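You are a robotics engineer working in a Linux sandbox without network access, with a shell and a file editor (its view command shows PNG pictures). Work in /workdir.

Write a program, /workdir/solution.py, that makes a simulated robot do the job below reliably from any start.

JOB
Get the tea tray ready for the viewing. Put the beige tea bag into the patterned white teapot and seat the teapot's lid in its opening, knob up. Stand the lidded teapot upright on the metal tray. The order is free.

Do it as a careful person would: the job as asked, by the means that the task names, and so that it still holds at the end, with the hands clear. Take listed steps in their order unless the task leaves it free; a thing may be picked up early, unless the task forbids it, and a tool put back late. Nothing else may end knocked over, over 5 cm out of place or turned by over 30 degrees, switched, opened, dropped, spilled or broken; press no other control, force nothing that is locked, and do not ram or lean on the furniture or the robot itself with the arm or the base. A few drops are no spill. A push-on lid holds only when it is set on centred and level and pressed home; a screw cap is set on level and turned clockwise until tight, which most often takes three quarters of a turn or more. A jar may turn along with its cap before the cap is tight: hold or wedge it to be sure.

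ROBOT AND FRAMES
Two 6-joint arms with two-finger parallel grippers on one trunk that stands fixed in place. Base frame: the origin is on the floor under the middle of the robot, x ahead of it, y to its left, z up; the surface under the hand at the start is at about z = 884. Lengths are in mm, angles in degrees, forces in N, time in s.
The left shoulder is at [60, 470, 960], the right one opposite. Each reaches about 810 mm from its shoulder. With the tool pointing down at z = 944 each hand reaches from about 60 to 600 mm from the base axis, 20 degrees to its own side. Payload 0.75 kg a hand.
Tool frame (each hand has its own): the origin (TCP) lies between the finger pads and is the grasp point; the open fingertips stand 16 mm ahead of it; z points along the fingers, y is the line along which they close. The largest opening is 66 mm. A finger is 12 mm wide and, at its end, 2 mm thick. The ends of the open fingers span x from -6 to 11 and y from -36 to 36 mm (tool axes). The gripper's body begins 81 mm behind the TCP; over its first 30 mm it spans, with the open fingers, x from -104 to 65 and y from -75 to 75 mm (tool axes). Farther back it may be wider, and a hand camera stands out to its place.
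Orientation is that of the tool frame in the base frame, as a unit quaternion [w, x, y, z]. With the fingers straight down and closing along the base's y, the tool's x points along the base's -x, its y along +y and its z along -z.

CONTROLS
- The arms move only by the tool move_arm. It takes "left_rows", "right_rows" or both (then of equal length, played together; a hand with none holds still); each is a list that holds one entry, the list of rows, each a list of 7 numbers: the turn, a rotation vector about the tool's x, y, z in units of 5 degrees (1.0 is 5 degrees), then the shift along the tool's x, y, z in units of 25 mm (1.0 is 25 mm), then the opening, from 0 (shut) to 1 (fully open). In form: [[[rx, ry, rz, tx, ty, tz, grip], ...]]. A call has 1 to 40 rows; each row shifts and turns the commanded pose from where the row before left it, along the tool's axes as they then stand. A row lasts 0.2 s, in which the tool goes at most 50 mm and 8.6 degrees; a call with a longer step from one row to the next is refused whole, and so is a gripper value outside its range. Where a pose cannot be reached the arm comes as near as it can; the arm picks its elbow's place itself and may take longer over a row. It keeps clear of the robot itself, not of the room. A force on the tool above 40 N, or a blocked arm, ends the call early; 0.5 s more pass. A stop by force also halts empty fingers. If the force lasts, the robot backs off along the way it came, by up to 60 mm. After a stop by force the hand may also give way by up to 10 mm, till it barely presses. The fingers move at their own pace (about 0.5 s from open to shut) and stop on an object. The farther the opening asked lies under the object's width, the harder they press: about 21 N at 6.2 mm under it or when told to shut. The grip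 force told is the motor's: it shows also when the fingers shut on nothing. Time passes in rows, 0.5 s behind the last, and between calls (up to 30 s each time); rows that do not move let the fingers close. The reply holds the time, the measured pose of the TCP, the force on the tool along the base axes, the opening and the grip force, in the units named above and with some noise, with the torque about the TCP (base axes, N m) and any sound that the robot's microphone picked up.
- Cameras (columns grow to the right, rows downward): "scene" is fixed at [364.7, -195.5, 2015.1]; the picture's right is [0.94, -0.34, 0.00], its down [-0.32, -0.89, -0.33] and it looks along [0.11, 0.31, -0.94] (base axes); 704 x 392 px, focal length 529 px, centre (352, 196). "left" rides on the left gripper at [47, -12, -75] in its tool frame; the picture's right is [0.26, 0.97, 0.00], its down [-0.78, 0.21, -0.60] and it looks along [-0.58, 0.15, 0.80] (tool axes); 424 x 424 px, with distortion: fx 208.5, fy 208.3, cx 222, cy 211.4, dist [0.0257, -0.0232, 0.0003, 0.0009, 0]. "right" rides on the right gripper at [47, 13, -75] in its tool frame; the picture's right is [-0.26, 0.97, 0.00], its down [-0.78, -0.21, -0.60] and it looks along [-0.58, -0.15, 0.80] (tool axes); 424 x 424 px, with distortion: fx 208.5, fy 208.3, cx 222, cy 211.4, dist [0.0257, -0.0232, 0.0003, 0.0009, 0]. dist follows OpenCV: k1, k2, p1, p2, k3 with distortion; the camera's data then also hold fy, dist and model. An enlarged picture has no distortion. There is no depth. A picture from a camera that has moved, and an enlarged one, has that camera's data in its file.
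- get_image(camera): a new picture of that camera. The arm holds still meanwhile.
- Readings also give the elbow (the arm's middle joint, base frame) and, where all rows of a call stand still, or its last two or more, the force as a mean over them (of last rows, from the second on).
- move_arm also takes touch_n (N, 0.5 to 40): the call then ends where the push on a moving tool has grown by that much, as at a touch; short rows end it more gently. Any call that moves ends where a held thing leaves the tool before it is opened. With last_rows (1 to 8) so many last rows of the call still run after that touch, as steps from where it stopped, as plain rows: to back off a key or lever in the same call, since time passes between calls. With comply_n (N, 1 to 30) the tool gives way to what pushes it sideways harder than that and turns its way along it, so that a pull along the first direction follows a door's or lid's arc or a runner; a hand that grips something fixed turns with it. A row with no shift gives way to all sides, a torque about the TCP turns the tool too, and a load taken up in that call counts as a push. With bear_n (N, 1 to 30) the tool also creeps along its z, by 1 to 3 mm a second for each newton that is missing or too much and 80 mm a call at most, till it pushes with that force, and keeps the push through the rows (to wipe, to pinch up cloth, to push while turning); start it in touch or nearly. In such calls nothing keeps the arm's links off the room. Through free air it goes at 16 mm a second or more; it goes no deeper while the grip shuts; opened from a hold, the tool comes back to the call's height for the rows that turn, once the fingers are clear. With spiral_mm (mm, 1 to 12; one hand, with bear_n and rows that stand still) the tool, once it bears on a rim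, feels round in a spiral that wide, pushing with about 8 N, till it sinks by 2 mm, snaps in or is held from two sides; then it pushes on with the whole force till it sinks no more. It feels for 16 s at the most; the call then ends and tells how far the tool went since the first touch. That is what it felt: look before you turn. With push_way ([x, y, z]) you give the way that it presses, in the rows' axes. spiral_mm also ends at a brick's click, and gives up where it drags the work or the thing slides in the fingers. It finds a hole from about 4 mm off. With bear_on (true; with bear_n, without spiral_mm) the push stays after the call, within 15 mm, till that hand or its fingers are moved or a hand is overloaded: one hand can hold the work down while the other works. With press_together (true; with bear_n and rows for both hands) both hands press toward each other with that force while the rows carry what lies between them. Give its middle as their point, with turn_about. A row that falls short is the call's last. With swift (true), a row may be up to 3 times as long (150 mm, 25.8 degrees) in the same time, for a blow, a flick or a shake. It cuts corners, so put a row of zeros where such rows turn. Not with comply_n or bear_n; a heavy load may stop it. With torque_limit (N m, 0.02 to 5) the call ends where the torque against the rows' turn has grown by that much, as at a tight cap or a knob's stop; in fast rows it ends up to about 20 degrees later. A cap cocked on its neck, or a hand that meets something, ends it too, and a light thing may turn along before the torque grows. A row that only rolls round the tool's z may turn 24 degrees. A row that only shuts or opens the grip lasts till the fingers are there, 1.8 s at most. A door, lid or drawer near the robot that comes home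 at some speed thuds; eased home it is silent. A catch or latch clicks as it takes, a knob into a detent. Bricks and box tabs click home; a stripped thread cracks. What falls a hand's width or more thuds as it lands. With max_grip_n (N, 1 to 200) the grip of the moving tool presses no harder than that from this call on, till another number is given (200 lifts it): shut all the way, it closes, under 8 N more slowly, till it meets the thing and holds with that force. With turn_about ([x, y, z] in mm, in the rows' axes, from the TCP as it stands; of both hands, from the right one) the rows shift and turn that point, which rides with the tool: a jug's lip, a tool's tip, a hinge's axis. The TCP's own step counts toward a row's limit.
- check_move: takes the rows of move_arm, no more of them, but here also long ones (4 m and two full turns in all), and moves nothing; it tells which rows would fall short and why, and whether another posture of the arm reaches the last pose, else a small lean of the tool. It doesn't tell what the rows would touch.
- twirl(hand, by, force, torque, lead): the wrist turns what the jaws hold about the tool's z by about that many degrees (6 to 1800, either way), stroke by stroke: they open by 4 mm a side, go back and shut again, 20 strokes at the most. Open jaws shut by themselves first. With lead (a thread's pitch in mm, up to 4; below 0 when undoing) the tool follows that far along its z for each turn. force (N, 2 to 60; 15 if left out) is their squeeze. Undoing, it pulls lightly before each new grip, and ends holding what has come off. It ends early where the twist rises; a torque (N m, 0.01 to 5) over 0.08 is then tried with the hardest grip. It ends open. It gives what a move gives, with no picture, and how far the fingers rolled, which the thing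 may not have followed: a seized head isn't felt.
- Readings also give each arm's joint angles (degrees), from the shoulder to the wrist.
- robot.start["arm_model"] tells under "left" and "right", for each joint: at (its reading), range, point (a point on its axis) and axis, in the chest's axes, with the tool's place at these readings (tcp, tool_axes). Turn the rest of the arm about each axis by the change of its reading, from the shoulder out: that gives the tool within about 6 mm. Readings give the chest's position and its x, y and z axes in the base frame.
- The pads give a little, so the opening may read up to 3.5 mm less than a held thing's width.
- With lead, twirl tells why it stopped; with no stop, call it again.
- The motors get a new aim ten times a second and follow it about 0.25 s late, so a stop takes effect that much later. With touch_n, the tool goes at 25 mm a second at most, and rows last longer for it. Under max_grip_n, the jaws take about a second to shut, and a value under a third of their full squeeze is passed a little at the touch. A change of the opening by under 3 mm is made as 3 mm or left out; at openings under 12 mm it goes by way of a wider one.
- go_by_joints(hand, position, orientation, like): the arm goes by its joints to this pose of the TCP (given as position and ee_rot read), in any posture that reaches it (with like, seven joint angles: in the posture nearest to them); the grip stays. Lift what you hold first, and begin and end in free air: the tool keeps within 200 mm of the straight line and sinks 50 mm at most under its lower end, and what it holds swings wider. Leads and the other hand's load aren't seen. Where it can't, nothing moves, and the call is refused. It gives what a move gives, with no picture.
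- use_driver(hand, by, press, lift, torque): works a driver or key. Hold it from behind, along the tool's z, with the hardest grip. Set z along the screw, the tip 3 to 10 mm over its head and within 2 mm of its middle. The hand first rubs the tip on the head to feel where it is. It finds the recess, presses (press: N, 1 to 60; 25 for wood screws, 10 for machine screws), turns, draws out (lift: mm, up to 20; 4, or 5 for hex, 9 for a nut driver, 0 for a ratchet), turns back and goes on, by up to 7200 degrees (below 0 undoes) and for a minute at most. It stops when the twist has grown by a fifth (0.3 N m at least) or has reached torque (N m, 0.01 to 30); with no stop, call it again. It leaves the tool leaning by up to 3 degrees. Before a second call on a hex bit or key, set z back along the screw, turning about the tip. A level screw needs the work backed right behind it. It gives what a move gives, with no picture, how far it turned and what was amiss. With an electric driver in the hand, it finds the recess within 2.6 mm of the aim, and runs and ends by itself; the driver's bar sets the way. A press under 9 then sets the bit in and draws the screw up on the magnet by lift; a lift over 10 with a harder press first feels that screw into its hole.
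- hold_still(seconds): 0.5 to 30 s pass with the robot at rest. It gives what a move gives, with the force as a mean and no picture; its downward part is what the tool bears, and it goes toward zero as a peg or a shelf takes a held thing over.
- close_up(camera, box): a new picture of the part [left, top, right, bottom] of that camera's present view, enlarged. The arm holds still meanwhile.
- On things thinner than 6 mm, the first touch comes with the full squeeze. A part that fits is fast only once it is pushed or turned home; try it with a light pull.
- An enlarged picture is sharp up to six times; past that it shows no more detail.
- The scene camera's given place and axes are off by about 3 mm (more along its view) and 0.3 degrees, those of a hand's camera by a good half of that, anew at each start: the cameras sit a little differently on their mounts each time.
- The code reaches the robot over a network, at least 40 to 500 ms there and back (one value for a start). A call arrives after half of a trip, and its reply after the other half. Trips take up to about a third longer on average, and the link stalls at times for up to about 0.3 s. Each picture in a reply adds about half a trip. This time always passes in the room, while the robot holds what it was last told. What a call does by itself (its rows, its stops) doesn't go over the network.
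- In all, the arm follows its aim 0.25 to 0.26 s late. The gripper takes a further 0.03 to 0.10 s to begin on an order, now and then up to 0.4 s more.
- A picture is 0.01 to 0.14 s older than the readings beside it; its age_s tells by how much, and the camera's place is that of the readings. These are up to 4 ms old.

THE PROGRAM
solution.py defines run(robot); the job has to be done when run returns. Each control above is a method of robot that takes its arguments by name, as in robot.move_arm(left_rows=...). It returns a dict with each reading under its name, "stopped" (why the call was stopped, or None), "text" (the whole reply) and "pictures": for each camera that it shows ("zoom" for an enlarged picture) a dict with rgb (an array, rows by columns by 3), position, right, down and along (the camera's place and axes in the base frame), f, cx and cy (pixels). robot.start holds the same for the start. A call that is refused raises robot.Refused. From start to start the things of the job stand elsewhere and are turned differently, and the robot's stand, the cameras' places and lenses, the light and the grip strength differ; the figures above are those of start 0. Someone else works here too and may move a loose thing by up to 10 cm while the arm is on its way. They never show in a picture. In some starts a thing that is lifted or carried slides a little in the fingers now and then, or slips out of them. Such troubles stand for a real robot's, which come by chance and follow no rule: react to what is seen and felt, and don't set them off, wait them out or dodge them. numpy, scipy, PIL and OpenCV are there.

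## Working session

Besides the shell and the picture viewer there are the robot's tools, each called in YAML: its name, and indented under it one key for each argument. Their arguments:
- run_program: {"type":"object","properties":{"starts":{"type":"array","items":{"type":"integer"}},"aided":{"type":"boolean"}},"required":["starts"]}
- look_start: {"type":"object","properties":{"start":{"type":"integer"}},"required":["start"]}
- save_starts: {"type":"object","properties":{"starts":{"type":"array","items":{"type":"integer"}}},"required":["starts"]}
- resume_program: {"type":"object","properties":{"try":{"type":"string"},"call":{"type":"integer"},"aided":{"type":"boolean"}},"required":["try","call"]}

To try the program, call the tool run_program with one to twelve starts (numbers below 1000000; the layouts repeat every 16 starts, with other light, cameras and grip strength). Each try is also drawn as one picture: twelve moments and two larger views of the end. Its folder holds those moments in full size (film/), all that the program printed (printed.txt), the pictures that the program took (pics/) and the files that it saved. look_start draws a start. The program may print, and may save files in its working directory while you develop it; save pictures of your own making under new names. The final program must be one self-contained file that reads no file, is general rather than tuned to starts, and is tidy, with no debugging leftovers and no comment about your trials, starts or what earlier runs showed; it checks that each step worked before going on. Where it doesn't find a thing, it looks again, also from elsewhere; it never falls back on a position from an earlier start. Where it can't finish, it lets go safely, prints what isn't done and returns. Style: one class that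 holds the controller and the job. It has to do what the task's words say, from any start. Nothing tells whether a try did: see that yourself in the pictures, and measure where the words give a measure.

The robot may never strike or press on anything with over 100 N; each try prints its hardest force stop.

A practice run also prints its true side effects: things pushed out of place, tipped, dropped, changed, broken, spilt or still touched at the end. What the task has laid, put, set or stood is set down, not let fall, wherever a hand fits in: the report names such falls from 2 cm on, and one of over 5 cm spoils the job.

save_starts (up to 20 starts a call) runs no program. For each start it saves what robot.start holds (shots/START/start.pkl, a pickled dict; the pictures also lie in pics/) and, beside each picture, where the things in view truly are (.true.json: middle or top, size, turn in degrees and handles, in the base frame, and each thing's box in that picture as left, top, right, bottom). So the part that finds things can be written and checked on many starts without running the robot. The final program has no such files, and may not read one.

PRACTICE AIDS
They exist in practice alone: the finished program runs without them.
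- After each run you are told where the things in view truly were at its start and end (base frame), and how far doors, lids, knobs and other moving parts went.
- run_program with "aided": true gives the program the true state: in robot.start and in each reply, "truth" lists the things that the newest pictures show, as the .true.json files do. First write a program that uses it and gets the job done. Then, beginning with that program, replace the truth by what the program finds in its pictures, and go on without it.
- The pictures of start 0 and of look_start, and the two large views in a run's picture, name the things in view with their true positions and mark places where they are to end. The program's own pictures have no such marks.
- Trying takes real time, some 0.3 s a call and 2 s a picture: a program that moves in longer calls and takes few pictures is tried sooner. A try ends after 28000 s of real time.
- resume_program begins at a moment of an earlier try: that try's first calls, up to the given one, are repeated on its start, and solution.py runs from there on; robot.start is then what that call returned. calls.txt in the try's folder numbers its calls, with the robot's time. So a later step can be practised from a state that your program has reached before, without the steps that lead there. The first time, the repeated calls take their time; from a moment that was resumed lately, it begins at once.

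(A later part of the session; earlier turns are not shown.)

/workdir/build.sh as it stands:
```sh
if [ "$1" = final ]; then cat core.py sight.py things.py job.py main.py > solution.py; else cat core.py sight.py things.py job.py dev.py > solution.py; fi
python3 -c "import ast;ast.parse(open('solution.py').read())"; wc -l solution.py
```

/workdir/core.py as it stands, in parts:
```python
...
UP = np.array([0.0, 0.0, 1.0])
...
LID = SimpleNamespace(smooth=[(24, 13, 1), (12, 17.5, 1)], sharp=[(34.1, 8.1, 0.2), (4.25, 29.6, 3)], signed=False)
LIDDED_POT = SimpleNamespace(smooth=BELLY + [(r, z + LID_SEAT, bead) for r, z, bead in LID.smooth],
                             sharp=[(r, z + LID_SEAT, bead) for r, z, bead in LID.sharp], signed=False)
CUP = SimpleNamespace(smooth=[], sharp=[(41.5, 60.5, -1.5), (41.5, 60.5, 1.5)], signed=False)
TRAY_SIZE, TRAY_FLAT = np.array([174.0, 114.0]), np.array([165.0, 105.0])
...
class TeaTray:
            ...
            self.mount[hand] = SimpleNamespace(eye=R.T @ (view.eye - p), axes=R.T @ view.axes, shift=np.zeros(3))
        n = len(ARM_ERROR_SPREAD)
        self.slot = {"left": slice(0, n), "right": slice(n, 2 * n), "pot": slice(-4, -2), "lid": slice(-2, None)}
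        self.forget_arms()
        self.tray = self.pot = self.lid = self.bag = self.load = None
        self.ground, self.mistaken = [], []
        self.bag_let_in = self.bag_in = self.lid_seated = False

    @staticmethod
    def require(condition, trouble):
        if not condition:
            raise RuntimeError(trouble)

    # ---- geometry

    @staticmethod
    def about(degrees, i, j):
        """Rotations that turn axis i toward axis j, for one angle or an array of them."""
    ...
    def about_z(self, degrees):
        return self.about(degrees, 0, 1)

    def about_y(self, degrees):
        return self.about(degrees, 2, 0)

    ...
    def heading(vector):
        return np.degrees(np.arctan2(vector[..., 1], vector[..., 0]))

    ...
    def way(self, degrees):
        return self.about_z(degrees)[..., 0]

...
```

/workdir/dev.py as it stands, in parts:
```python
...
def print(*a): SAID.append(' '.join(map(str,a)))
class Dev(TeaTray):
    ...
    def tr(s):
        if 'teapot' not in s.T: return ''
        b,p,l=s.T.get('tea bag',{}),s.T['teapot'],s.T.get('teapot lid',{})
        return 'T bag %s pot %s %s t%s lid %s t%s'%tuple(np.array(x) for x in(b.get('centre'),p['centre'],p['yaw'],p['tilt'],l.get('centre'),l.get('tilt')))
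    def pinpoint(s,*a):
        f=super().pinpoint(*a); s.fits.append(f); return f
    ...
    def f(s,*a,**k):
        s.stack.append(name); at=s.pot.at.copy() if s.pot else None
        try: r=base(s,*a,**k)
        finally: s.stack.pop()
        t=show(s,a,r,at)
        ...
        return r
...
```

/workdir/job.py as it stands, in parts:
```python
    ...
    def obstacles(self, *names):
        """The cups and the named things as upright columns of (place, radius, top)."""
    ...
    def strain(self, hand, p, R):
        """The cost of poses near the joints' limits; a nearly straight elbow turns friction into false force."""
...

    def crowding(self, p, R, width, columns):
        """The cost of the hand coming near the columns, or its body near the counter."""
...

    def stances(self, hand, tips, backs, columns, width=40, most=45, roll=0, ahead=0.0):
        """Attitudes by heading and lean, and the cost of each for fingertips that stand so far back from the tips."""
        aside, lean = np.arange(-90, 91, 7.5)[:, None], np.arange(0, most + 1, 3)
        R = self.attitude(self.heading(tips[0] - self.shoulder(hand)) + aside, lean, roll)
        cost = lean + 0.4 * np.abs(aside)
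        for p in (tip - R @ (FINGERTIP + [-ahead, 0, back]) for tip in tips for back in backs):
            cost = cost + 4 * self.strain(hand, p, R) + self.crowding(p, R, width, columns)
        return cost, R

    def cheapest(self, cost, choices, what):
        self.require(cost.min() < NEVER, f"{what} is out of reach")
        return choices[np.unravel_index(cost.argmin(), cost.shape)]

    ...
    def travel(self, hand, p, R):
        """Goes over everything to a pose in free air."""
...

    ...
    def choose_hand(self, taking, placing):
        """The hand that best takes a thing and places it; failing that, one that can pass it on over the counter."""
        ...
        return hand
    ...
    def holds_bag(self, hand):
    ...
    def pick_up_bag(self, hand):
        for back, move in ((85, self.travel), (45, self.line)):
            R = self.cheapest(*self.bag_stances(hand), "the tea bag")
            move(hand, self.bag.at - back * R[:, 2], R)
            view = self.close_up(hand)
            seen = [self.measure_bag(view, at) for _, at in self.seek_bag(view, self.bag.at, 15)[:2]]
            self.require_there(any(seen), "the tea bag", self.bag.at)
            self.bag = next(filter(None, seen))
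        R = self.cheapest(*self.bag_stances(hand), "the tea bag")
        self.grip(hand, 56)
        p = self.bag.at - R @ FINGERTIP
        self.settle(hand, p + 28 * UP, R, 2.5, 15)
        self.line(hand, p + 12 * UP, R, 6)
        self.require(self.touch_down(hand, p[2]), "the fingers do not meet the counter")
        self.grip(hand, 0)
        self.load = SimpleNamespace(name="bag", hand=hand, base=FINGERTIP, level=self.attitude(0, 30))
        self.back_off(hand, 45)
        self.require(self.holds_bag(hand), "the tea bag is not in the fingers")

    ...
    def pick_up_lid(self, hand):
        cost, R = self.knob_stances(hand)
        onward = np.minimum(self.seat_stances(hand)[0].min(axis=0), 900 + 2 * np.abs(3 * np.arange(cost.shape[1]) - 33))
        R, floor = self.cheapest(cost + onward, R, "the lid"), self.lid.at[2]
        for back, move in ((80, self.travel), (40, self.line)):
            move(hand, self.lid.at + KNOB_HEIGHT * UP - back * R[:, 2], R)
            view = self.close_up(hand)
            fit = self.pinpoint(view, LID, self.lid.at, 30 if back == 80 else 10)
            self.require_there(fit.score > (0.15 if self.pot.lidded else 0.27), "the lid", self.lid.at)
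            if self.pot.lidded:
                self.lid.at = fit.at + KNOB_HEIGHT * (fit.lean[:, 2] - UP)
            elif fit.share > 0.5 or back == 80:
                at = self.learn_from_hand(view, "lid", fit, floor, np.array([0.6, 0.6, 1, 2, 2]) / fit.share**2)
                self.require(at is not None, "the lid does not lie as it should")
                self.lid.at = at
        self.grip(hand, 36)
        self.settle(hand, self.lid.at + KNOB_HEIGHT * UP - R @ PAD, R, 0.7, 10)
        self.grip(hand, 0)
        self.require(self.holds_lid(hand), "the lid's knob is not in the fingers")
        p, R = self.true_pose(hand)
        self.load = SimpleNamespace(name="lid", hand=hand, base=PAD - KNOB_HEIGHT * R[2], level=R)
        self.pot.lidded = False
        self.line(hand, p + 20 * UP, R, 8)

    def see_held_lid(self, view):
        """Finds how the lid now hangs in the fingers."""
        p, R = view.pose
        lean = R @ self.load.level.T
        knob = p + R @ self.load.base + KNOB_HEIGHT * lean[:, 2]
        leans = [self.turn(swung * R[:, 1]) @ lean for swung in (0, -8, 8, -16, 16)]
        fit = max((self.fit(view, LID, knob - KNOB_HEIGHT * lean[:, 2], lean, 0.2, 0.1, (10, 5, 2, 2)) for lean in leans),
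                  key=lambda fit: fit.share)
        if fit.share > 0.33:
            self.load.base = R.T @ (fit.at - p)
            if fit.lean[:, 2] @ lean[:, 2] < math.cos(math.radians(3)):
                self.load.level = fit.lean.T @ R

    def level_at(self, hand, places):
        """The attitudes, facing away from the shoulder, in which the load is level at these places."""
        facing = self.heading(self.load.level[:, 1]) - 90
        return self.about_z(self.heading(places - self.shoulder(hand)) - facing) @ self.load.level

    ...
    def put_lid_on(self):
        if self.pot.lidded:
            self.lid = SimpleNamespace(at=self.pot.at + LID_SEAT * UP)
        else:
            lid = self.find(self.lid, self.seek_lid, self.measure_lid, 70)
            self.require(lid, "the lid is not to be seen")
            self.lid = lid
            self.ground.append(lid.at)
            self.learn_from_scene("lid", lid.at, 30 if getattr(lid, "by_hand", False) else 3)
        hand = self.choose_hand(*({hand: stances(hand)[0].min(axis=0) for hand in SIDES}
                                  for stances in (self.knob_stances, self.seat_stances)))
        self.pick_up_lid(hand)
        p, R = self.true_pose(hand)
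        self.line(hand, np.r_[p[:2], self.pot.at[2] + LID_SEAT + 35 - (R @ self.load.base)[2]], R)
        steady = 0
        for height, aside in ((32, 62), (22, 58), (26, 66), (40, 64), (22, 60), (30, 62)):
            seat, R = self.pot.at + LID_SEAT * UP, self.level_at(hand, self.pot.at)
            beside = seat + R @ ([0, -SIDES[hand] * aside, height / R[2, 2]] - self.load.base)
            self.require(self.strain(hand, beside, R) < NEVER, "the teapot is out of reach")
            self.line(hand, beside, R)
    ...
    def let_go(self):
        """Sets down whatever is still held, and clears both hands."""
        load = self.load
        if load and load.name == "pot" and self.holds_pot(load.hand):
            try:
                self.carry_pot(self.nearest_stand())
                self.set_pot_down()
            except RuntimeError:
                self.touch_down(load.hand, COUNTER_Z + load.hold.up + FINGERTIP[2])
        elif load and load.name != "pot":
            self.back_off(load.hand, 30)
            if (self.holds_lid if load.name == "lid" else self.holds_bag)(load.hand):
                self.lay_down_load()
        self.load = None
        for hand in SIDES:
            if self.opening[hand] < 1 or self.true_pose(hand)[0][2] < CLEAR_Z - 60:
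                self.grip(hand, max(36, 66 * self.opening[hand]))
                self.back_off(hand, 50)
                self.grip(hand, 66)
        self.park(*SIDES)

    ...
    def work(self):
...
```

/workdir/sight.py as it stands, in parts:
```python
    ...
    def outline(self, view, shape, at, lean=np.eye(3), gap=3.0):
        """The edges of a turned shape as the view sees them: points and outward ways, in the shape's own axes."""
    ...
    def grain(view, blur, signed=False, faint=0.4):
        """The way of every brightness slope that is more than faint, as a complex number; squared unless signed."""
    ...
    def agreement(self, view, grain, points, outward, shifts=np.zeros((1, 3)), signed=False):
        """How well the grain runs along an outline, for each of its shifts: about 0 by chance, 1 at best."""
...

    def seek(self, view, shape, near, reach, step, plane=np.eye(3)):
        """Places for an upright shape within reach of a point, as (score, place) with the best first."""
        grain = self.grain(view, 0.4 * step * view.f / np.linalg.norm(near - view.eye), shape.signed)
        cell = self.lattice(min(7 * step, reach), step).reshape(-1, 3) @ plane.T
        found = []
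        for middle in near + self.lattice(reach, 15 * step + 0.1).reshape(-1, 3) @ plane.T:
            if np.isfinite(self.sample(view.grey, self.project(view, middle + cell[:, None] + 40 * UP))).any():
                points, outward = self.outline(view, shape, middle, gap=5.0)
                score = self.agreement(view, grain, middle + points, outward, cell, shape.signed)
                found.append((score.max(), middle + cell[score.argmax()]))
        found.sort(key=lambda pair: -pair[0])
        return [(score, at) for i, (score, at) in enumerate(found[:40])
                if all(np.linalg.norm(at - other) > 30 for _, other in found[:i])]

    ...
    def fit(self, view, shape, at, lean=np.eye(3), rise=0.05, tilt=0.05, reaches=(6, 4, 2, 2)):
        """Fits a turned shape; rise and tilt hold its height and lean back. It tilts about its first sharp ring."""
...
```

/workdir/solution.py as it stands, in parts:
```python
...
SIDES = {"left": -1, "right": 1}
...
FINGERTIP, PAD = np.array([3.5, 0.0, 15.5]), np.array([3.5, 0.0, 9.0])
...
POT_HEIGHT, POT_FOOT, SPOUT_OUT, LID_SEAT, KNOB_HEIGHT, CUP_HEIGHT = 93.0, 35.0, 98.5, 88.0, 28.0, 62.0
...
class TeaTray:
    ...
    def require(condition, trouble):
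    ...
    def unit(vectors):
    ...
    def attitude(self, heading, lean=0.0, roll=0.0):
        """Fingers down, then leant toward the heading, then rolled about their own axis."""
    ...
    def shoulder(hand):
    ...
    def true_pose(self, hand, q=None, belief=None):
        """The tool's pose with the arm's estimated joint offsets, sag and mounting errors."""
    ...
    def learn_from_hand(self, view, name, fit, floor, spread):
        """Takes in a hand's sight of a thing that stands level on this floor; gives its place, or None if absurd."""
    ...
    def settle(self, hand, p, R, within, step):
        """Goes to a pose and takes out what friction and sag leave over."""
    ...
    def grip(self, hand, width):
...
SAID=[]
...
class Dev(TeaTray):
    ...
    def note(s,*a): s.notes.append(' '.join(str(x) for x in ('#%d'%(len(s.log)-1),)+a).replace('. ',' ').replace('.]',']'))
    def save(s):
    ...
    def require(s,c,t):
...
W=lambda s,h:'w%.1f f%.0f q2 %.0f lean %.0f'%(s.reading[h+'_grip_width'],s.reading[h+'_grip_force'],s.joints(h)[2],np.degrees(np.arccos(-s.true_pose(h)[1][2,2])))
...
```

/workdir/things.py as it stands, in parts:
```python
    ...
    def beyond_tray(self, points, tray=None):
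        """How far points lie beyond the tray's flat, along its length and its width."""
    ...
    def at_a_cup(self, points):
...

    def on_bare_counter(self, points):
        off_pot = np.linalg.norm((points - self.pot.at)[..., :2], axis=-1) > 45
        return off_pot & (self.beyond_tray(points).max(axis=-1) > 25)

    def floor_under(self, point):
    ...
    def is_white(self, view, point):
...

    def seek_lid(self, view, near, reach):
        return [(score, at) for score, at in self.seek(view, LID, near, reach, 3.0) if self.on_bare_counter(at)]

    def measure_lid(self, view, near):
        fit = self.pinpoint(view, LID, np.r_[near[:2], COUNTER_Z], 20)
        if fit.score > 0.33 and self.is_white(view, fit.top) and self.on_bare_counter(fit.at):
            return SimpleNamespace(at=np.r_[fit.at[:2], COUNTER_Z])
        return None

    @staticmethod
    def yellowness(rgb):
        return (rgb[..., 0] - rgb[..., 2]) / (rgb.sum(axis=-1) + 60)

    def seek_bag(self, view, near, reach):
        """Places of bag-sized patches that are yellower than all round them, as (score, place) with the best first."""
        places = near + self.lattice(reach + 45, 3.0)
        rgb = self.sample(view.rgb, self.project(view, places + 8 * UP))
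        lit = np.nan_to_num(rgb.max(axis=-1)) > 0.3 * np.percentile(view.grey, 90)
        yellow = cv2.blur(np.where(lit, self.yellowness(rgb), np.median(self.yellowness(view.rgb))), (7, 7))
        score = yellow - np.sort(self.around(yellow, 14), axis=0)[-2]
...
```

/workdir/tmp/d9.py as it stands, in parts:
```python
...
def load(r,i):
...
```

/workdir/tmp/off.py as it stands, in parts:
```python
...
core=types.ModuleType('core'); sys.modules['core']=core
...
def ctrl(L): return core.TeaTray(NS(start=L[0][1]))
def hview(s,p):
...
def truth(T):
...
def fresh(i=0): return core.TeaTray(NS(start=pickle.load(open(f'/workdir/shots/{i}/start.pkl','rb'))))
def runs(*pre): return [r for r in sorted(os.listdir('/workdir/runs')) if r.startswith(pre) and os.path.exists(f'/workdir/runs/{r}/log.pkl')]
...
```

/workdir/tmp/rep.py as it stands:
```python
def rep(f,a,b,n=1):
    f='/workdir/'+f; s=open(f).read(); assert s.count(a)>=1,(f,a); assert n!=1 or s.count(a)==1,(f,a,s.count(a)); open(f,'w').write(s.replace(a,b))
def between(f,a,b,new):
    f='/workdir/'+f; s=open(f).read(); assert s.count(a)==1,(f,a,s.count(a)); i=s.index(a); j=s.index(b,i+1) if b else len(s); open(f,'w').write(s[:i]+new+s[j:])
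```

```bash
cd /workdir/tmp; cat off.py; python3 v.py 027_start101 106,130,018_start10:204,018_start13:294 480 2.2
```

```text
import sys; sys.path.insert(0,'/workdir')
from ld import *
import os,json,time,types
from types import SimpleNamespace as NS
core=types.ModuleType('core'); sys.modules['core']=core
exec(''.join(open('/workdir/'+f).read() for f in os.environ.get('PARTS','core.py sight.py things.py job.py').split() if os.path.exists('/workdir/'+f)),core.__dict__)
from core import *
def ctrl(L): return core.TeaTray(NS(start=L[0][1]))
def hview(s,p):
    o=p['o']; h=p['cam']; s.belief=o['belief'].copy(); s.reading.update(o)
    for k in o['shift']: s.mount[k].shift=o['shift'][k]
    v=s.as_view(p,h)
    if hasattr(s,'free_of_fingers'): v.free=s.free_of_fingers(v)
    if h!='scene':
        R=v.axes@s.mount[h].axes.T; v.joints=s.inverse(h,v.eye-R@s.mount[h].eye,R); s.place_view(v)
    return v
def plane(s,v,c,u,w,r0,r1,z0,z1,res=.2,gam=1):
    a,b=np.meshgrid(np.arange(r0,r1,res),np.arange(z1,z0,-res))
    uv=s.project(v,c+a[...,None]*u+b[...,None]*w).astype(np.float32); im=cv2.remap(v.rgb,uv[...,0],uv[...,1],cv2.INTER_CUBIC).clip(0,255)
    return (255*(im/255.)**gam).astype(np.uint8)
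def show(v,g=2): return (255*(v.rgb/255.)**g).astype(np.uint8).copy()
def dots(s,v,im,P,col=(255,0,0),r=0):
    for u in s.project(v,np.reshape(P,(-1,3))): cv2.circle(im,tuple(int(round(k)) for k in u.clip(-99,9999)),r,col,-1 if r<2 else 1)
def way(a): return np.array([np.cos(np.radians(a)),np.sin(np.radians(a)),0])
def truth(T):
    yaw=T['teapot']['yaw']; o=NS(pot=np.r_[T['teapot']['centre'][:2],T['teapot']['centre'][2]-47]+2.8*way(yaw),yaw=yaw)
    if 'tea tray' in T:
        o.tray_yaw=ty=T['tea tray']['yaw']; o.tray=np.array(T['tea tray']['top']); o.cups=[o.tray+x*way(ty)+y*way(ty+90) for x,y in((-145,-80),(30,-85))]
    if 'teapot lid' in T: o.lid=np.array(T['teapot lid']['centre'])-[0,0,16]
    if 'tea bag' in T: o.bag=np.r_[T['tea bag']['centre'][:2],885]
    return o
def layout(i):
    T={}
    for k in (i,i%16,i%16+16):
      for f in glob.glob(f'/workdir/shots/{k}/pics/*.true.json'):
        for t in json.load(open(f))['things']: T.setdefault(t['name'],t)
    return truth(T)
def fresh(i=0): return core.TeaTray(NS(start=pickle.load(open(f'/workdir/shots/{i}/start.pkl','rb'))))
def runs(*pre): return [r for r in sorted(os.listdir('/workdir/runs')) if r.startswith(pre) and os.path.exists(f'/workdir/runs/{r}/log.pkl')]
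def plan(s): h,hold,w=s.plan_pot(); return NS(hand=h,hold=hold,way=w,cost=getattr(s,'total',0))
```

View /workdir/tmp/v.png

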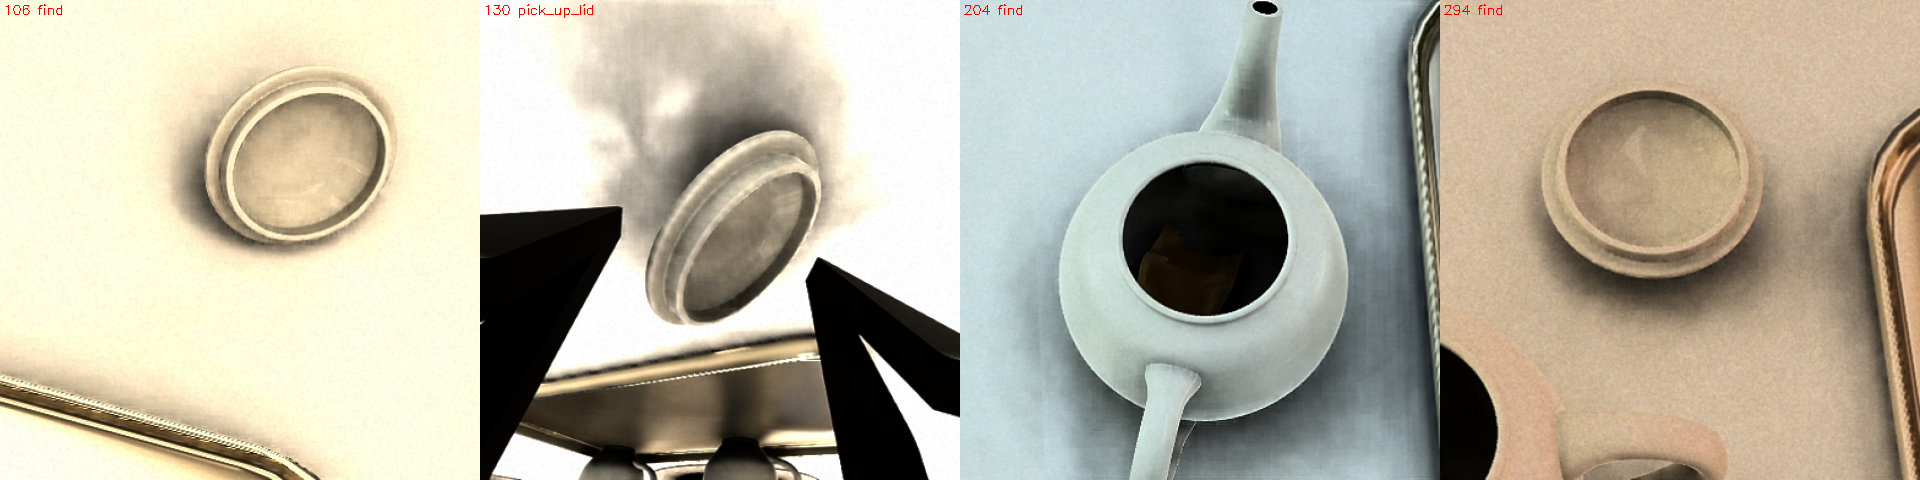

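```bash
cd /workdir/tmp; cat ld.py | head -40; python3 - <<'E'
from rep import *
rep('sight.py','''    def seek(self, view, shape, near, reach, step, plane=np.eye(3)):
        """Places for an upright shape within reach of a point, as (score, place) with the best first."""''','''    def seek(self, view, shape, near, reach, step, plane=np.eye(3), lean=np.eye(3)):
        """Places for a shape within reach of a point, as (score, place) with the best first."""''')
rep('sight.py','''                points, outward = self.outline(view, shape, middle, gap=5.0)
                score''','''                points, outward = (part @ lean.T for part in self.outline(view, shape, middle, lean, 5.0))
                score''')
E
cat > u1.py <<'E'
from off import *
from scipy.optimize import minimize
def get(r,i):
    L=pickle.load(open(f'/workdir/runs/{r}/log.pkl','rb')); s=ctrl(L); o=L[i][1]; p=dict(list(o['pictures'].values())[0],o=o,cam=o['cam']); return s,hview(s,p),o['T']['teapot lid']
def under(s,v,near,U):
    leans=[np.eye(3)]+list(s.about_z(np.arange(0,360,20))@s.about_y(42))
    st=sorted(((sc,at,l) for l in leans for sc,at in s.seek(v,U,np.r_[near[:2],915],25,2.0,lean=l)[:1]),key=lambda x:-x[0])[:3]
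    return max((s.fit(v,U,at,l,0.3,0.1) for _,at,l in st),key=lambda f:f.score)
if __name__=='__main__':
  D=[get('027_start101',i) for i in (106,109,111,128,130,143)]+[get('018_start13',294)]
  U=NS(smooth=[],sharp=[(29,0,0),(26.5,0,0),(34.1,-8.1,.2)],signed=False)
  F=[]
  for s,v,T in D:
    t=time.time(); f=under(s,v,np.array(T['centre']),U); F.append(f); print('%.2f %.2f'%(f.score,f.share),f.at.round(1),round(np.degrees(np.arccos(f.lean[2,2]))),round(s.heading(f.lean[:,2])),T['centre'],round(time.time()-t,1))
  for ro in (28,28.5,29,29.5):
    for ri in (25.5,26,26.5):
      for h in (-7,-8.1):
        U=NS(smooth=[],sharp=[(ro,0,0),(ri,0,0),(34.1,h,.2)],signed=False)
        G=[s.fit(v,U,f.at,f.lean,.1,.1) for (s,v,T),f in zip(D,F)]
        print(ro,ri,h,'%.2f %.2f'%(np.mean([g.score for g in G]),np.mean([g.share for g in G])),end=' | ')
    print()
E
python3 u1.py
```

```text
import pickle,cv2,numpy as np,glob
np.set_printoptions(precision=3,suppress=True,linewidth=160)
def pics(run):
    L=pickle.load(open(f'/workdir/runs/{run}/log.pkl','rb'))
    out=[]
    for k,o in L:
        if k!='pic': last=o
        if k=='pic':
            o={**last,**o}
            p=dict(list(o['pictures'].values())[0]); p.update(tag=o['tag'],cam=o['cam'],o=o); out.append(p)
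    return L,out
def grid(ims,n,path,size=None):
    if size: ims=[cv2.resize(i,size,interpolation=cv2.INTER_AREA) for i in ims]
    while len(ims)%n: ims=ims+[ims[0]*0]
    cv2.imwrite(path,np.vstack([np.hstack(ims[i:i+n]) for i in range(0,len(ims),n)])[...,::-1])
0.76 0.41 [432.1 283.2 915.8] 41 45 [421.0, 278.0, 902.0] 0.5
0.76 0.39 [430.4 284.6 915.7] 45 38 [421.0, 278.0, 902.0] 0.4
0.73 0.44 [430.3 286.3 915.2] 44 39 [421.0, 278.0, 902.0] 0.4
0.78 0.50 [429.3 294.8 911.4] 45 70 [424.0, 285.0, 902.0] 0.4
0.68 0.32 [430.5 294.7 914.2] 42 66 [424.0, 285.0, 902.0] 0.4
0.79 0.50 [431.1 294.5 913.3] 42 64 [426.0, 285.0, 902.0] 0.4
0.55 0.45 [505.1 239.7 914.2] 4 89 [509.0, 237.0, 901.0] 0.4
28 25.5 -7 0.70 0.43 | 28 25.5 -8.1 0.68 0.43 | 28 26 -7 0.74 0.44 | 28 26 -8.1 0.70 0.46 | 28 26.5 -7 0.77 0.49 | 28 26.5 -8.1 0.74 0.48 | 
28.5 25.5 -7 0.70 0.43 | 28.5 25.5 -8.1 0.67 0.43 | 28.5 26 -7 0.73 0.46 | 28.5 26 -8.1 0.70 0.44 | 28.5 26.5 -7 0.76 0.45 | 28.5 26.5 -8.1 0.72 0.45 | 
29 25.5 -7 0.71 0.48 | 29 25.5 -8.1 0.67 0.42 | 29 26 -7 0.73 0.47 | 29 26 -8.1 0.69 0.42 | 29 26.5 -7 0.76 0.51 | 29 26.5 -8.1 0.72 0.45 | 
29.5 25.5 -7 0.70 0.44 | 29.5 25.5 -8.1 0.66 0.39 | 29.5 26 -7 0.73 0.48 | 29.5 26 -8.1 0.69 0.40 | 29.5 26.5 -7 0.76 0.53 | 29.5 26.5 -8.1 0.72 0.44 | 
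```

```bash
cd /workdir/tmp; cat > u2.py <<'E'
from u1 import *
D=[get('027_start101',i) for i in (106,109,111,128,130,143)]+[get('018_start13',294)]
U=NS(smooth=[],sharp=[(29.5,0,0),(27,0,0),(34.1,-6,.2)],signed=False)
F=[under(s,v,np.array(T['centre']),U) for s,v,T in D]
R=[]
for ro in (29,29.5,30,30.5):
  for ri in (26.5,27,27.5,28):
    for lip in ((34.1,-7,.2),(34.1,-6,.2),(33,-7,1.5),(32.5,-7,2),(33,-6,1.5)):
        U=NS(smooth=[],sharp=[(ro,0,0),(ri,0,0),lip],signed=False)
        G=[s.fit(v,U,f.at,f.lean,.1,.1,(3,2,2)) for (s,v,T),f in zip(D,F)]
        R.append((np.mean([g.score for g in G]),np.mean([g.share for g in G]),ro,ri,lip))
for r in sorted(R,key=lambda r:-r[0]-r[1])[:8]: print('%.2f %.2f'%r[:2],r[2:])
E
python3 u2.py
```

```text
0.80 0.63 (29.5, 27, (34.1, -7, 0.2))
0.79 0.63 (30, 27.5, (33, -7, 1.5))
0.79 0.63 (30, 27.5, (32.5, -7, 2))
0.79 0.60 (29.5, 27, (34.1, -6, 0.2))
0.80 0.58 (29.5, 27.5, (33, -7, 1.5))
0.78 0.60 (29.5, 27, (33, -7, 1.5))
0.79 0.57 (29.5, 27, (33, -6, 1.5))
0.78 0.57 (30, 27.5, (33, -6, 1.5))
```

```bash
cd /workdir/tmp; python3 - <<'E'
from rep import *
rep('core.py','''LIDDED_POT = SimpleNamespace(''','''UNDERSIDE = SimpleNamespace(smooth=[], sharp=[(29.6, 0, 0), (27.1, 0, 0), (34.1, -7, 0.2)], signed=False)
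LIDDED_POT = SimpleNamespace(''')
rep('core.py','''CUP = SimpleNamespace(''','''# An overturned lid balances on its knob or, mostly, tips onto its edge.
UNDERSIDE_HEIGHT, UNDERSIDE_TILT = 30.0, 42.0
CUP = SimpleNamespace(''')
between('things.py','''    def seek_lid(self''','''    @staticmethod
    def yellowness''','''    def seek_lid(self, view, near, reach):
        found = [(score - 0.2 * (not self.on_bare_counter(at)), at) for score, at in self.seek(view, LID, near, reach, 3.0)
                 if self.off_the_pot(at) and not self.at_a_cup(at)]
        return sorted(found, key=lambda pair: -pair[0])

    def measure_lid(self, view, near):
        """The lid at about this point, or None; if it lies overturned, the fit of its underside goes with it."""
        near = np.r_[near[:2], self.floor_under(near)]
        leans = [np.eye(3), *self.about_z(np.arange(0, 360, 20)) @ self.about_y(UNDERSIDE_TILT)]
        starts = sorted(((score, at, lean) for lean in leans for score, at in
                         self.seek(view, UNDERSIDE, near + UNDERSIDE_HEIGHT * UP, 27, 2.0, lean=lean)[:1]), key=lambda s: -s[0])
        upright = self.pinpoint(view, LID, near, 20)
        fit = max([upright] + [self.fit(view, UNDERSIDE, at, lean, 1.0, 0.2) for _, at, lean in starts[:3]],
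                  key=lambda fit: fit.score)
        if fit.score > (0.33 if fit is upright else 0.45) and self.is_white(view, fit.top) and self.off_the_pot(fit.at):
            return SimpleNamespace(at=np.r_[fit.at[:2], self.floor_under(fit.at)], underside=None if fit is upright else fit)
        return None

''')
rep('things.py','''    def on_bare_counter(self, points):
        off_pot = np.linalg.norm((points - self.pot.at)[..., :2], axis=-1) > 45
        return off_pot & (self.beyond_tray(points).max(axis=-1) > 25)
''','''    def off_the_pot(self, points):
        return np.linalg.norm((points - self.pot.at)[..., :2], axis=-1) > 45

    def on_bare_counter(self, points):
        return self.off_the_pot(points) & (self.beyond_tray(points).max(axis=-1) > 25)
''')
E
cat > u3.py <<'E'
from off import *
import collections
def one(r):
    L=pickle.load(open(f'/workdir/runs/{r}/log.pkl','rb')); s=ctrl(L); out=[]; n=0
    for i,(k,o) in enumerate(L):
        if k!='pic' or not o['tag'].endswith('find') or o['cam']!='scene' or 'survey' in o['tag'] or 'teapot lid' not in o['T']: continue
        p=dict(list(o['pictures'].values())[0],o=o,cam=o['cam'])
        if p['f']<2500: continue
        v=hview(s,p); T=o['T']; tr=truth(T)
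        if T['teapot lid']['centre'][2]>950: continue
        d=v.axes[:,2]; px=np.array(v.grey.shape[::-1])/2; ray=v.axes@np.r_[(px-v.centre)/v.f,1]; near=v.eye+ray*(885-v.eye[2])/ray[2]
        s.pot=NS(at=tr.pot); s.tray=NS(at=tr.tray,yaw=tr.tray_yaw,cups=tr.cups)
        F=[]; f0=core.TeaTray.fit
        def fit(*a,**k): f=f0(s,*a,**k); F.append((a[1] is LID,f)); return f
        s.fit=fit; m=s.measure_lid(v,near)
        off=np.linalg.norm((near-tr.lid)[:2])
        out.append((r,i,round(off),T['teapot lid']['tilt'],max(f.score for u,f in F if u),max([f.score for u,f in F if not u]+[0]),m and ('under' if m.underside else 'up')))
        n+=1
        if n>=8: break
    return out
if __name__=='__main__':
    from multiprocessing import Pool
    R=sum(Pool(2).map(one,runs('016','018','020','022','026','027')),[]); pickle.dump(R,open('u3.pkl','wb'))
    for name,sel in (('upright',lambda x:x[2]<25 and x[3]<10),('over',lambda x:x[2]<30 and x[3]>100),('none',lambda x:x[2]>60)):
        A=[x for x in R if sel(x)]; print(name,len(A),collections.Counter(x[6] for x in A))
        print('  up',np.percentile([x[4] for x in A],[0,10,50,90,100]).round(2),'under',np.percentile([x[5] for x in A],[0,10,50,90,100]).round(2))
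        want={'upright':'up','over':'under','none':None}[name]
        for x in [x for x in A if x[6]!=want][:8]: print('   ',x[:4],'%.2f %.2f'%x[4:6],x[6])
E
time python3 u3.py
```

```text
upright 47 Counter({'up': 46, 'under': 1})
  up [0.37 0.52 0.77 0.87 0.9 ] under [0.32 0.34 0.47 0.55 0.64]
    ('016_start8', 107, 17, 0) 0.56 0.64 under
over 4 Counter({'under': 4})
  up [0.4  0.4  0.41 0.42 0.42] under [0.75 0.76 0.76 0.77 0.78]
none 147 Counter({None: 139, 'under': 8})
  up [-0.04  0.06  0.16  0.27  0.73] under [0.01 0.09 0.29 0.43 0.53]
    ('016_start8', 55, 1037, 0) 0.22 0.51 under
    ('016_start8', 57, 390, 0) 0.31 0.45 under
    ('018_start10', 45, 597, 0) 0.20 0.45 under
    ('018_start8', 50, 1037, 0) 0.22 0.53 under
    ('018_start8', 52, 390, 0) 0.31 0.47 under
    ('018_start8', 99, 984, 0) 0.22 0.50 under
    ('020_start10', 35, 597, 0) 0.16 0.45 under
    ('027_start101', 35, 398, 0) 0.29 0.47 under
real	0m57.191s
user	1m45.040s
sys	0m5.486s
```

```bash
cd /workdir/tmp; python3 - <<'E'
s=open('u3.py').read()
s=s.replace("max(f.score for u,f in F if u),max([f.score for u,f in F if not u]+[0]),m and ('under' if m.underside else 'up')))","*(lambda a,b:(a.score,b.score,m and ('under' if m.underside else 'up'),a.share,b.share,sg(b)))(max((f for u,f in F if u),key=lambda f:f.score),max((f for u,f in F if not u),key=lambda f:f.score))))")
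s=s.replace("        F=[];","""        def sg(b):
            sp=s.way(np.arange(0,360,5.))@b.lean.T
            return s.agreement(v,s.grain(v,.8,True),b.at+27.1*sp,sp,signed=True)[0]
        F=[];""")
s=s.replace("        n+=1\n        if n>=8: break","        n+=T['teapot lid']['tilt']<90\n        if len(out)>40: break").replace("        if p['f']<2500: continue","        if p['f']<2500 or (n>=8 and o['T']['teapot lid']['tilt']<90): continue")
s=s.replace("'under',np.percentile([x[5] for x in A],[0,10,50,90,100]).round(2))","'under',np.percentile([x[5] for x in A],[0,10,50,90,100]).round(2)); print('  shares',*(np.percentile([x[k] for x in A],[0,10,50,90,100]).round(2) for k in (7,8,9)))")
s=s.replace("'%.2f %.2f'%x[4:6],x[6])","'%.2f %.2f'%x[4:6],x[6],np.round(x[7:],2))")
open('u3.py','w').write(s)
E
python3 u3.py
```

```text
upright 47 Counter({'up': 46, 'under': 1})
  up [0.37 0.52 0.77 0.87 0.9 ] under [0.32 0.34 0.47 0.55 0.64]
  shares [0.21 0.3  0.74 0.89 0.89] [0.1  0.18 0.25 0.3  0.33] [-0.46 -0.4  -0.34 -0.22 -0.12]
    ('016_start8', 107, 17, 0) 0.56 0.64 under [ 0.26  0.23 -0.44]
over 15 Counter({'under': 15})
  up [0.19 0.2  0.4  0.43 0.6 ] under [0.53 0.6  0.75 0.78 0.83]
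  shares [0.24 0.24 0.27 0.3  0.34] [0.36 0.38 0.67 0.73 0.77] [-0.3   0.03  0.76  0.89  0.93]
none 204 Counter({None: 196, 'under': 8})
  up [-0.04  0.06  0.15  0.22  0.73] under [0.01 0.11 0.26 0.41 0.53]
  shares [0.   0.11 0.2  0.28 0.45] [0.01 0.13 0.24 0.3  0.41] [-0.4  -0.2   0.06  0.37  0.64]
    ('016_start8', 55, 1037, 0) 0.22 0.51 under [ 0.28  0.34 -0.19]
    ('016_start8', 57, 390, 0) 0.31 0.45 under [0.14 0.21 0.24]
    ('018_start10', 45, 597, 0) 0.20 0.45 under [0.22 0.22 0.36]
    ('018_start8', 50, 1037, 0) 0.22 0.53 under [ 0.23  0.28 -0.19]
    ('018_start8', 52, 390, 0) 0.31 0.47 under [0.21 0.24 0.23]
    ('018_start8', 99, 984, 0) 0.22 0.50 under [ 0.21  0.19 -0.16]
    ('020_start10', 35, 597, 0) 0.16 0.45 under [0.23 0.32 0.38]
    ('027_start101', 35, 398, 0) 0.29 0.47 under [0.16 0.29 0.35]
```

```bash
cd /workdir/tmp; python3 - <<'E'
from rep import *
between('things.py','''        upright = self.pinpoint(view, LID, near, 20)''','''    @staticmethod
    def yellowness''','''        fits = [self.fit(view, UNDERSIDE, at, lean, 1.0, 0.2) for _, at, lean in starts[:5]]
        upright = self.pinpoint(view, LID, near, 20)
        fit = max([upright] + [fit for fit in fits if fit.score > 0.52 and fit.share > 0.35],
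                  key=lambda fit: fit.score + fit.share)
        if fit.score > 0.33 and self.is_white(view, fit.top) and self.off_the_pot(fit.at):
            return SimpleNamespace(at=np.r_[fit.at[:2], self.floor_under(fit.at)], underside=None if fit is upright else fit)
        return None

''')
between('job.py','''    def stances(self''','''    def cheapest''','''    def hardship(self, hand, R, tips, backs, columns, width, ahead=0.0):
        """The cost of each attitude for fingertips that stand so far back from the tips."""
        return sum(4 * self.strain(hand, p, R) + self.crowding(p, R, width, columns)
                   for p in (tip - R @ (FINGERTIP + [-ahead, 0, back]) for tip in tips for back in backs))

    def stances(self, hand, tips, backs, columns, width=40, most=45, roll=0, ahead=0.0):
        """The costs of attitudes that lean away from the shoulder, and these attitudes, by heading and lean."""
        aside, lean = np.arange(-90, 91, 7.5)[:, None], np.arange(0, most + 1, 3)
        R = self.attitude(self.heading(tips[0] - self.shoulder(hand)) + aside, lean, roll)
        return lean + 0.4 * np.abs(aside) + self.hardship(hand, R, tips, backs, columns, width, ahead), R

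''')
rep('job.py','''    def see_held_lid(self''','''    def rim_stances(self, hand, rim, facing):
        """The costs of attitudes that close across an edge whose side faces that way, and these attitudes."""
        R = self.attitude(np.arange(0, 360, 15)[:, None, None], np.arange(0, 46, 5)[:, None])
        R = R @ self.about_z(self.heading(np.cross(UP, facing) @ R) + [0, 180])
        cost = 400 * np.maximum(0.92 - np.abs(R[..., 1] @ facing), 0) - 100 * R[..., 2] @ UP
        return cost + self.hardship(hand, R, [rim], (0, 60), self.obstacles("pot"), 40), R

    def turn_lid_over(self):
        """Pinches the overturned lid by its raised edge and lets it down with the knob's side up."""
        facing = self.lid.underside.lean[:, 2]
        uphill = self.unit(np.cross(np.cross(facing, UP), facing))
        rim = self.lid.underside.at + 29 * uphill - 4 * facing
        hand = self.choose_hand({hand: self.rim_stances(hand, rim, facing)[0].min() for hand in SIDES}, dict.fromkeys(SIDES, 0))
        R = self.cheapest(*self.rim_stances(hand, rim, facing), "the lid")
        p = rim - R @ (FINGERTIP - [0, 0, 9])
        self.travel(hand, p - 50 * R[:, 2], R)
        self.grip(hand, 40)
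        self.settle(hand, p, R, 1.5, 8)
        self.require(self.grip(hand, 0) > 2, "the lid's edge is not in the fingers")
        side = np.sign(R[:, 1] @ facing)
        level = self.attitude(0, 66, -90 * side)
        foot = R.T @ (rim - 64 * uphill - p)
        self.load = SimpleNamespace(name="lid", hand=hand, base=foot - 30 * level[0], level=level, front=UP)
        self.line(hand, p + 30 * UP, R, 8)
        self.lay_down_load()
        self.lid, self.load = None, None

    def see_held_lid(self''')
rep('job.py','''        facing = self.heading(self.load.level[:, 1]) - 90
''','''        facing = self.heading(self.load.level @ self.load.front)
''')
rep('job.py','''base=FINGERTIP, level=self.attitude(0, 30))''','''base=FINGERTIP, level=self.attitude(0, 30), front=UP)''')
rep('job.py','''base=PAD - KNOB_HEIGHT * R[2], level=R)''','''base=PAD - KNOB_HEIGHT * R[2], level=R, front=[-1, 0, 0])''')
rep('job.py','''            if self.pot.lidded:
                self.lid.at = fit.at + KNOB_HEIGHT * (fit.lean[:, 2] - UP)
            elif fit.share > 0.5 or back == 80:
                at = self.learn_from_hand(view, "lid", fit, floor, np.array([0.6, 0.6, 1, 2, 2]) / fit.share**2)
                self.require(at is not None, "the lid does not lie as it should")
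                self.lid.at = at
''','''            if self.pot.lidded or fit.share > 0.5 or back == 80:
                spread = np.array([0.6, 0.6, 1, 2, 2]) / max(fit.share, 0.1) ** 2
                at = None if self.pot.lidded else self.learn_from_hand(view, "lid", fit, floor, spread)
                self.lid.at = fit.at + KNOB_HEIGHT * (fit.lean[:, 2] - UP) if at is None else at
''')
rep('job.py','''            self.lid = lid
            self.ground.append(lid.at)
''','''            self.lid = lid
            if lid.underside:
                self.turn_lid_over()
                return
            self.ground += [] if self.ground_is_known else [lid.at]
''')
rep('job.py','''self.ground += [] if self.ground_is_known else [lid.at]''','''self.ground.append(lid.at)''')
rep('job.py','''            if (self.holds_lid if load.name == "lid" else self.holds_bag)(load.hand):''','''            if self.holds_bag(load.hand) if load.name == "bag" else self.reading[load.hand + "_grip_width"] > 2:''')
E
cd ..; cat > exp.py <<'E'

import random
class Drop(Dev):
    def __init__(s,robot):
        super().__init__(robot); s.drops=0; s.bag_in=True; s.rng=random.Random(int(robot.start['left_position'][0]*1000+robot.start['left_force'][0]*77))
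    def line(s,h,p,R=None,step=20.0):
        if s.load and s.load.name=='lid' and s.drops<3 and not s.stack and p[2]>990 and s.true_pose(h)[0][2]>990:
            s.drops+=1; q=s.true_pose(h)[0]; f=s.rng.choice([s.rng.uniform(0,.8),s.rng.uniform(.8,1),1])
            super().line(h,q+f*(p-q),R,step)
            s.grip(h,24); s.grip(h,0); s.note('DROPPED',round(f,2),s.tr()); raise RuntimeError('dropped')
        super().line(h,p,R,step)
    def steps_left(s): return [x for x in super().steps_left() if 'tray' not in x[1]]
    def turn_lid_over(s):
        u=s.lid.underside; s.note('TURN',u.at,'%.2f/%.2f t%.0f h%.0f'%(u.score,u.share,np.degrees(np.arccos(u.lean[2,2])),s.heading(u.lean[:,2])))
        s.stack.append('turn')
        try: super().turn_lid_over()
        finally: s.stack.pop()
    def lay_down_load(s):
        s.note('held',W(s,s.load.hand),s.tr()); super().lay_down_load(); s.note('laid',W(s,s.load.hand),s.tr())
def run(robot):
    s=Drop(robot)
    try: s.work()
    except Exception: s.note(traceback.format_exc()); builtins.print('CRASH',traceback.format_exc()[-250:])
    finally: s.notes+=['#0 said '+x for x in SAID if 'stopped' in x]; s.save(); builtins.print(SAID[-1][:8],sum(x.startswith('Trouble') for x in SAID),'troubles')
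E
sh build.sh; cat exp.py >> solution.py; python3 - <<'E'
import sys; sys.path.insert(0,'/workdir/tmp')
from off import *
s=fresh(5)
for side in (1,-1):
    R=s.attitude(0,66,-90*side); print(side,(side*R[:,1]).round(2),R[:,2].round(2))
E
```

```text
1472 solution.py
1 [-0.41  0.   -0.91] [ 0.91  0.   -0.41]
-1 [-0.41 -0.   -0.91] [ 0.91  0.   -0.41]
```

run_program:
  starts: [101,9,10,13,2,4,7,12]
  aided: true

```text
start 101: the program ran to its end; ended at 144 s after 95 calls; force stops 0; side effects: teapot lid is still touched; picture: runs/028_start101/film.png
truly, at the start (base frame, mm): tea bag middle [400.0, -120.0, 890.0]; teapot middle [368.0, 64.0, 932.0], turned 50.0 degrees; teapot lid middle [453.0, 276.0, 901.0], turned 111.0 degrees; tea tray top [659.0, 178.0, 889.0], turned 98.0 degrees
truly, at the end (base frame, mm): tea bag middle [400.0, -120.0, 890.0]; teapot middle [368.0, 64.0, 932.0], turned 50.0 degrees; teapot lid middle [291.0, 255.0, 1223.0], turned 49.0 degrees; tea tray top [659.0, 178.0, 889.0], turned 98.0 degrees
truly, parts that move: top island drawer slides from 0 (shut) to 424 (open) mm: 0 at the start, 0 to 0 on the way, 0 at the end; middle island drawer slides from 0 (shut) to 424 (open) mm: 0 at the start, 0 to 0 on the way, 0 at the end
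Not done 17 troubles

start 9: the program ran to its end; ended at 242 s after 131 calls; force stops 0; side effects: none; picture: runs/028_start9/film.png
truly, at the start (base frame, mm): tea bag middle [400.0, -70.0, 890.0]; teapot middle [328.0, 227.0, 932.0], turned -178.0 degrees; teapot lid middle [311.0, 465.0, 901.0], turned -163.0 degrees; tea tray top [626.0, 199.0, 889.0], turned -96.0 degrees; teacup middle [561.0, 340.0, 920.0], turned -96.0 degrees; teacup middle [537.0, 167.0, 920.0], turned -97.0 degrees
truly, at the end (base frame, mm): tea bag middle [400.0, -70.0, 890.0]; teapot middle [328.0, 227.0, 932.0], turned -178.0 degrees; teapot lid middle [325.0, 228.0, 988.0], turned 121.0 degrees; tea tray top [626.0, 199.0, 889.0], turned -96.0 degrees
truly, parts that move: top island drawer slides from 0 (shut) to 424 (open) mm: 0 at the start, 0 to 0 on the way, 0 at the end; middle island drawer slides from 0 (shut) to 424 (open) mm: 0 at the start, 0 to 0 on the way, 0 at the end
Done: th 4 troubles

start 10: the program ran to its end; ended at 182 s after 109 calls; force stops 0; side effects: none; picture: runs/028_start10/film.png
truly, at the start (base frame, mm): tea bag middle [350.0, -70.0, 890.0]; teapot middle [292.0, 191.0, 932.0], turned -109.0 degrees; teapot lid middle [425.0, 526.0, 901.0], turned 168.0 degrees; tea tray top [562.0, 196.0, 889.0], turned 90.0 degrees
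truly, at the end (base frame, mm): tea bag middle [350.0, -70.0, 890.0]; teapot middle [292.0, 191.0, 932.0], turned -108.0 degrees; teapot lid middle [290.0, 187.0, 988.0], turned 12.0 degrees; tea tray top [562.0, 196.0, 889.0], turned 90.0 degrees
truly, parts that move: top island drawer slides from 0 (shut) to 424 (open) mm: 0 at the start, 0 to 0 on the way, 0 at the end; middle island drawer slides from 0 (shut) to 424 (open) mm: 0 at the start, 0 to 0 on the way, 0 at the end
Done: th 3 troubles

start 13: the program ran to its end; ended at 201 s after 113 calls; force stops 0; side effects: none; picture: runs/028_start13/film.png
truly, at the start (base frame, mm): tea bag middle [400.0, -20.0, 890.0]; teapot middle [430.0, 121.0, 932.0], turned 6.0 degrees; teapot lid middle [421.0, 416.0, 901.0], turned -78.0 degrees; tea tray top [713.0, 108.0, 889.0], turned 97.0 degrees
truly, at the end (base frame, mm): tea bag middle [400.0, -20.0, 890.0]; teapot middle [430.0, 121.0, 932.0], turned 6.0 degrees; teapot lid middle [434.0, 120.0, 988.0], turned -152.0 degrees; tea tray top [713.0, 108.0, 889.0], turned 97.0 degrees
truly, parts that move: top island drawer slides from 0 (shut) to 424 (open) mm: 0 at the start, 0 to 0 on the way, 0 at the end; middle island drawer slides from 0 (shut) to 424 (open) mm: 0 at the start, 0 to 0 on the way, 0 at the end
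Done: th 3 troubles

start 2: the program ran to its end; ended at 311 s after 200 calls; force stops 6, the hardest at 40 N; side effects: none; picture: runs/028_start2/film.png
truly, at the start (base frame, mm): tea bag middle [450.0, -170.0, 890.0]; teapot middle [434.0, 64.0, 932.0], turned 72.0 degrees; teapot lid middle [419.0, 431.0, 901.0], turned -39.0 degrees; tea tray top [689.0, 216.0, 889.0], turned -92.0 degrees; teacup middle [603.0, 177.0, 920.0], turned -92.0 degrees; teacup middle [613.0, 352.0, 920.0], turned -92.0 degrees
truly, at the end (base frame, mm): tea bag middle [450.0, -170.0, 890.0]; teapot middle [474.0, -21.0, 932.0], turned 75.0 degrees; teapot lid middle [678.0, -36.0, 901.0], turned -80.0 degrees; tea tray top [689.0, 216.0, 889.0], turned -92.0 degrees
truly, parts that move: top island drawer slides from 0 (shut) to 424 (open) mm: 0 at the start, 0 to 0 on the way, 0 at the end; tap lever turns from 0 (shut) to 50 (open) degrees: 0 at the start, 0 to 0 on the way, 0 at the end
Not done 15 troubles

start 4: the program ran to its end; ended at 205 s after 144 calls; force stops 1, the hardest at 40 N; side effects: none; picture: runs/028_start4/film.png
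truly, at the start (base frame, mm): tea bag middle [400.0, 30.0, 890.0]; teapot middle [385.0, 194.0, 932.0], turned -169.0 degrees; teapot lid middle [364.0, 352.0, 901.0], turned 140.0 degrees; tea tray top [652.0, 216.0, 889.0], turned -90.0 degrees; teacup middle [572.0, 349.0, 920.0], turned -90.0 degrees; teacup middle [567.0, 174.0, 920.0], turned -90.0 degrees
truly, at the end (base frame, mm): tea bag middle [400.0, 30.0, 890.0]; teapot middle [385.0, 193.0, 932.0], turned -169.0 degrees; teapot lid middle [382.0, 194.0, 988.0], turned -101.0 degrees; tea tray top [652.0, 216.0, 889.0], turned -90.0 degrees
truly, parts that move: top island drawer slides from 0 (shut) to 424 (open) mm: 0 at the start, 0 to 0 on the way, 0 at the end; middle island drawer slides from 0 (shut) to 424 (open) mm: 0 at the start, 0 to 0 on the way, 0 at the end
Done: th 3 troubles

start 7: the program ran to its end; ended at 215 s after 134 calls; force stops 0; side effects: none; picture: runs/028_start7/film.png
truly, at the start (base frame, mm): tea bag middle [400.0, -220.0, 890.0]; teapot middle [318.0, -43.0, 932.0], turned 77.0 degrees; teapot lid middle [356.0, 352.0, 901.0], turned -24.0 degrees; tea tray top [664.0, -76.0, 889.0], turned -71.0 degrees; teacup middle [544.0, 23.0, 920.0], turned -71.0 degrees; teacup middle [598.0, -144.0, 920.0], turned -72.0 degrees
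truly, at the end (base frame, mm): tea bag middle [400.0, -220.0, 890.0]; teapot middle [319.0, -43.0, 932.0], turned 77.0 degrees; teapot lid middle [321.0, -39.0, 988.0], turned -107.0 degrees; tea tray top [664.0, -76.0, 889.0], turned -71.0 degrees
truly, parts that move: top island drawer slides from 0 (shut) to 424 (open) mm: 0 at the start, 0 to 0 on the way, 0 at the end; middle island drawer slides from 0 (shut) to 424 (open) mm: 0 at the start, 0 to 0 on the way, 0 at the end
Done: th 4 troubles

start 12: the program ran to its end; ended at 445 s after 314 calls; force stops 0; side effects: none; picture: runs/028_start12/film.png
truly, at the start (base frame, mm): tea bag middle [400.0, -70.0, 890.0]; teapot middle [346.0, 139.0, 932.0], turned -146.0 degrees; teapot lid middle [341.0, 441.0, 901.0], turned -13.0 degrees; tea tray top [648.0, 58.0, 889.0], turned -109.0 degrees; teacup middle [614.0, 210.0, 920.0], turned -108.0 degrees; teacup middle [555.0, 45.0, 920.0], turned -109.0 degrees
truly, at the end (base frame, mm): tea bag middle [400.0, -70.0, 890.0]; teapot middle [346.0, 139.0, 932.0], turned -146.0 degrees; teapot lid middle [346.0, 136.0, 988.0], turned -84.0 degrees; tea tray top [648.0, 58.0, 889.0], turned -109.0 degrees
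truly, parts that move: top island drawer slides from 0 (shut) to 424 (open) mm: 0 at the start, 0 to 0 on the way, 0 at the end; middle island drawer slides from 0 (shut) to 424 (open) mm: 0 at the start, 0 to 0 on the way, 0 at the end
Done: th 3 troubles
```

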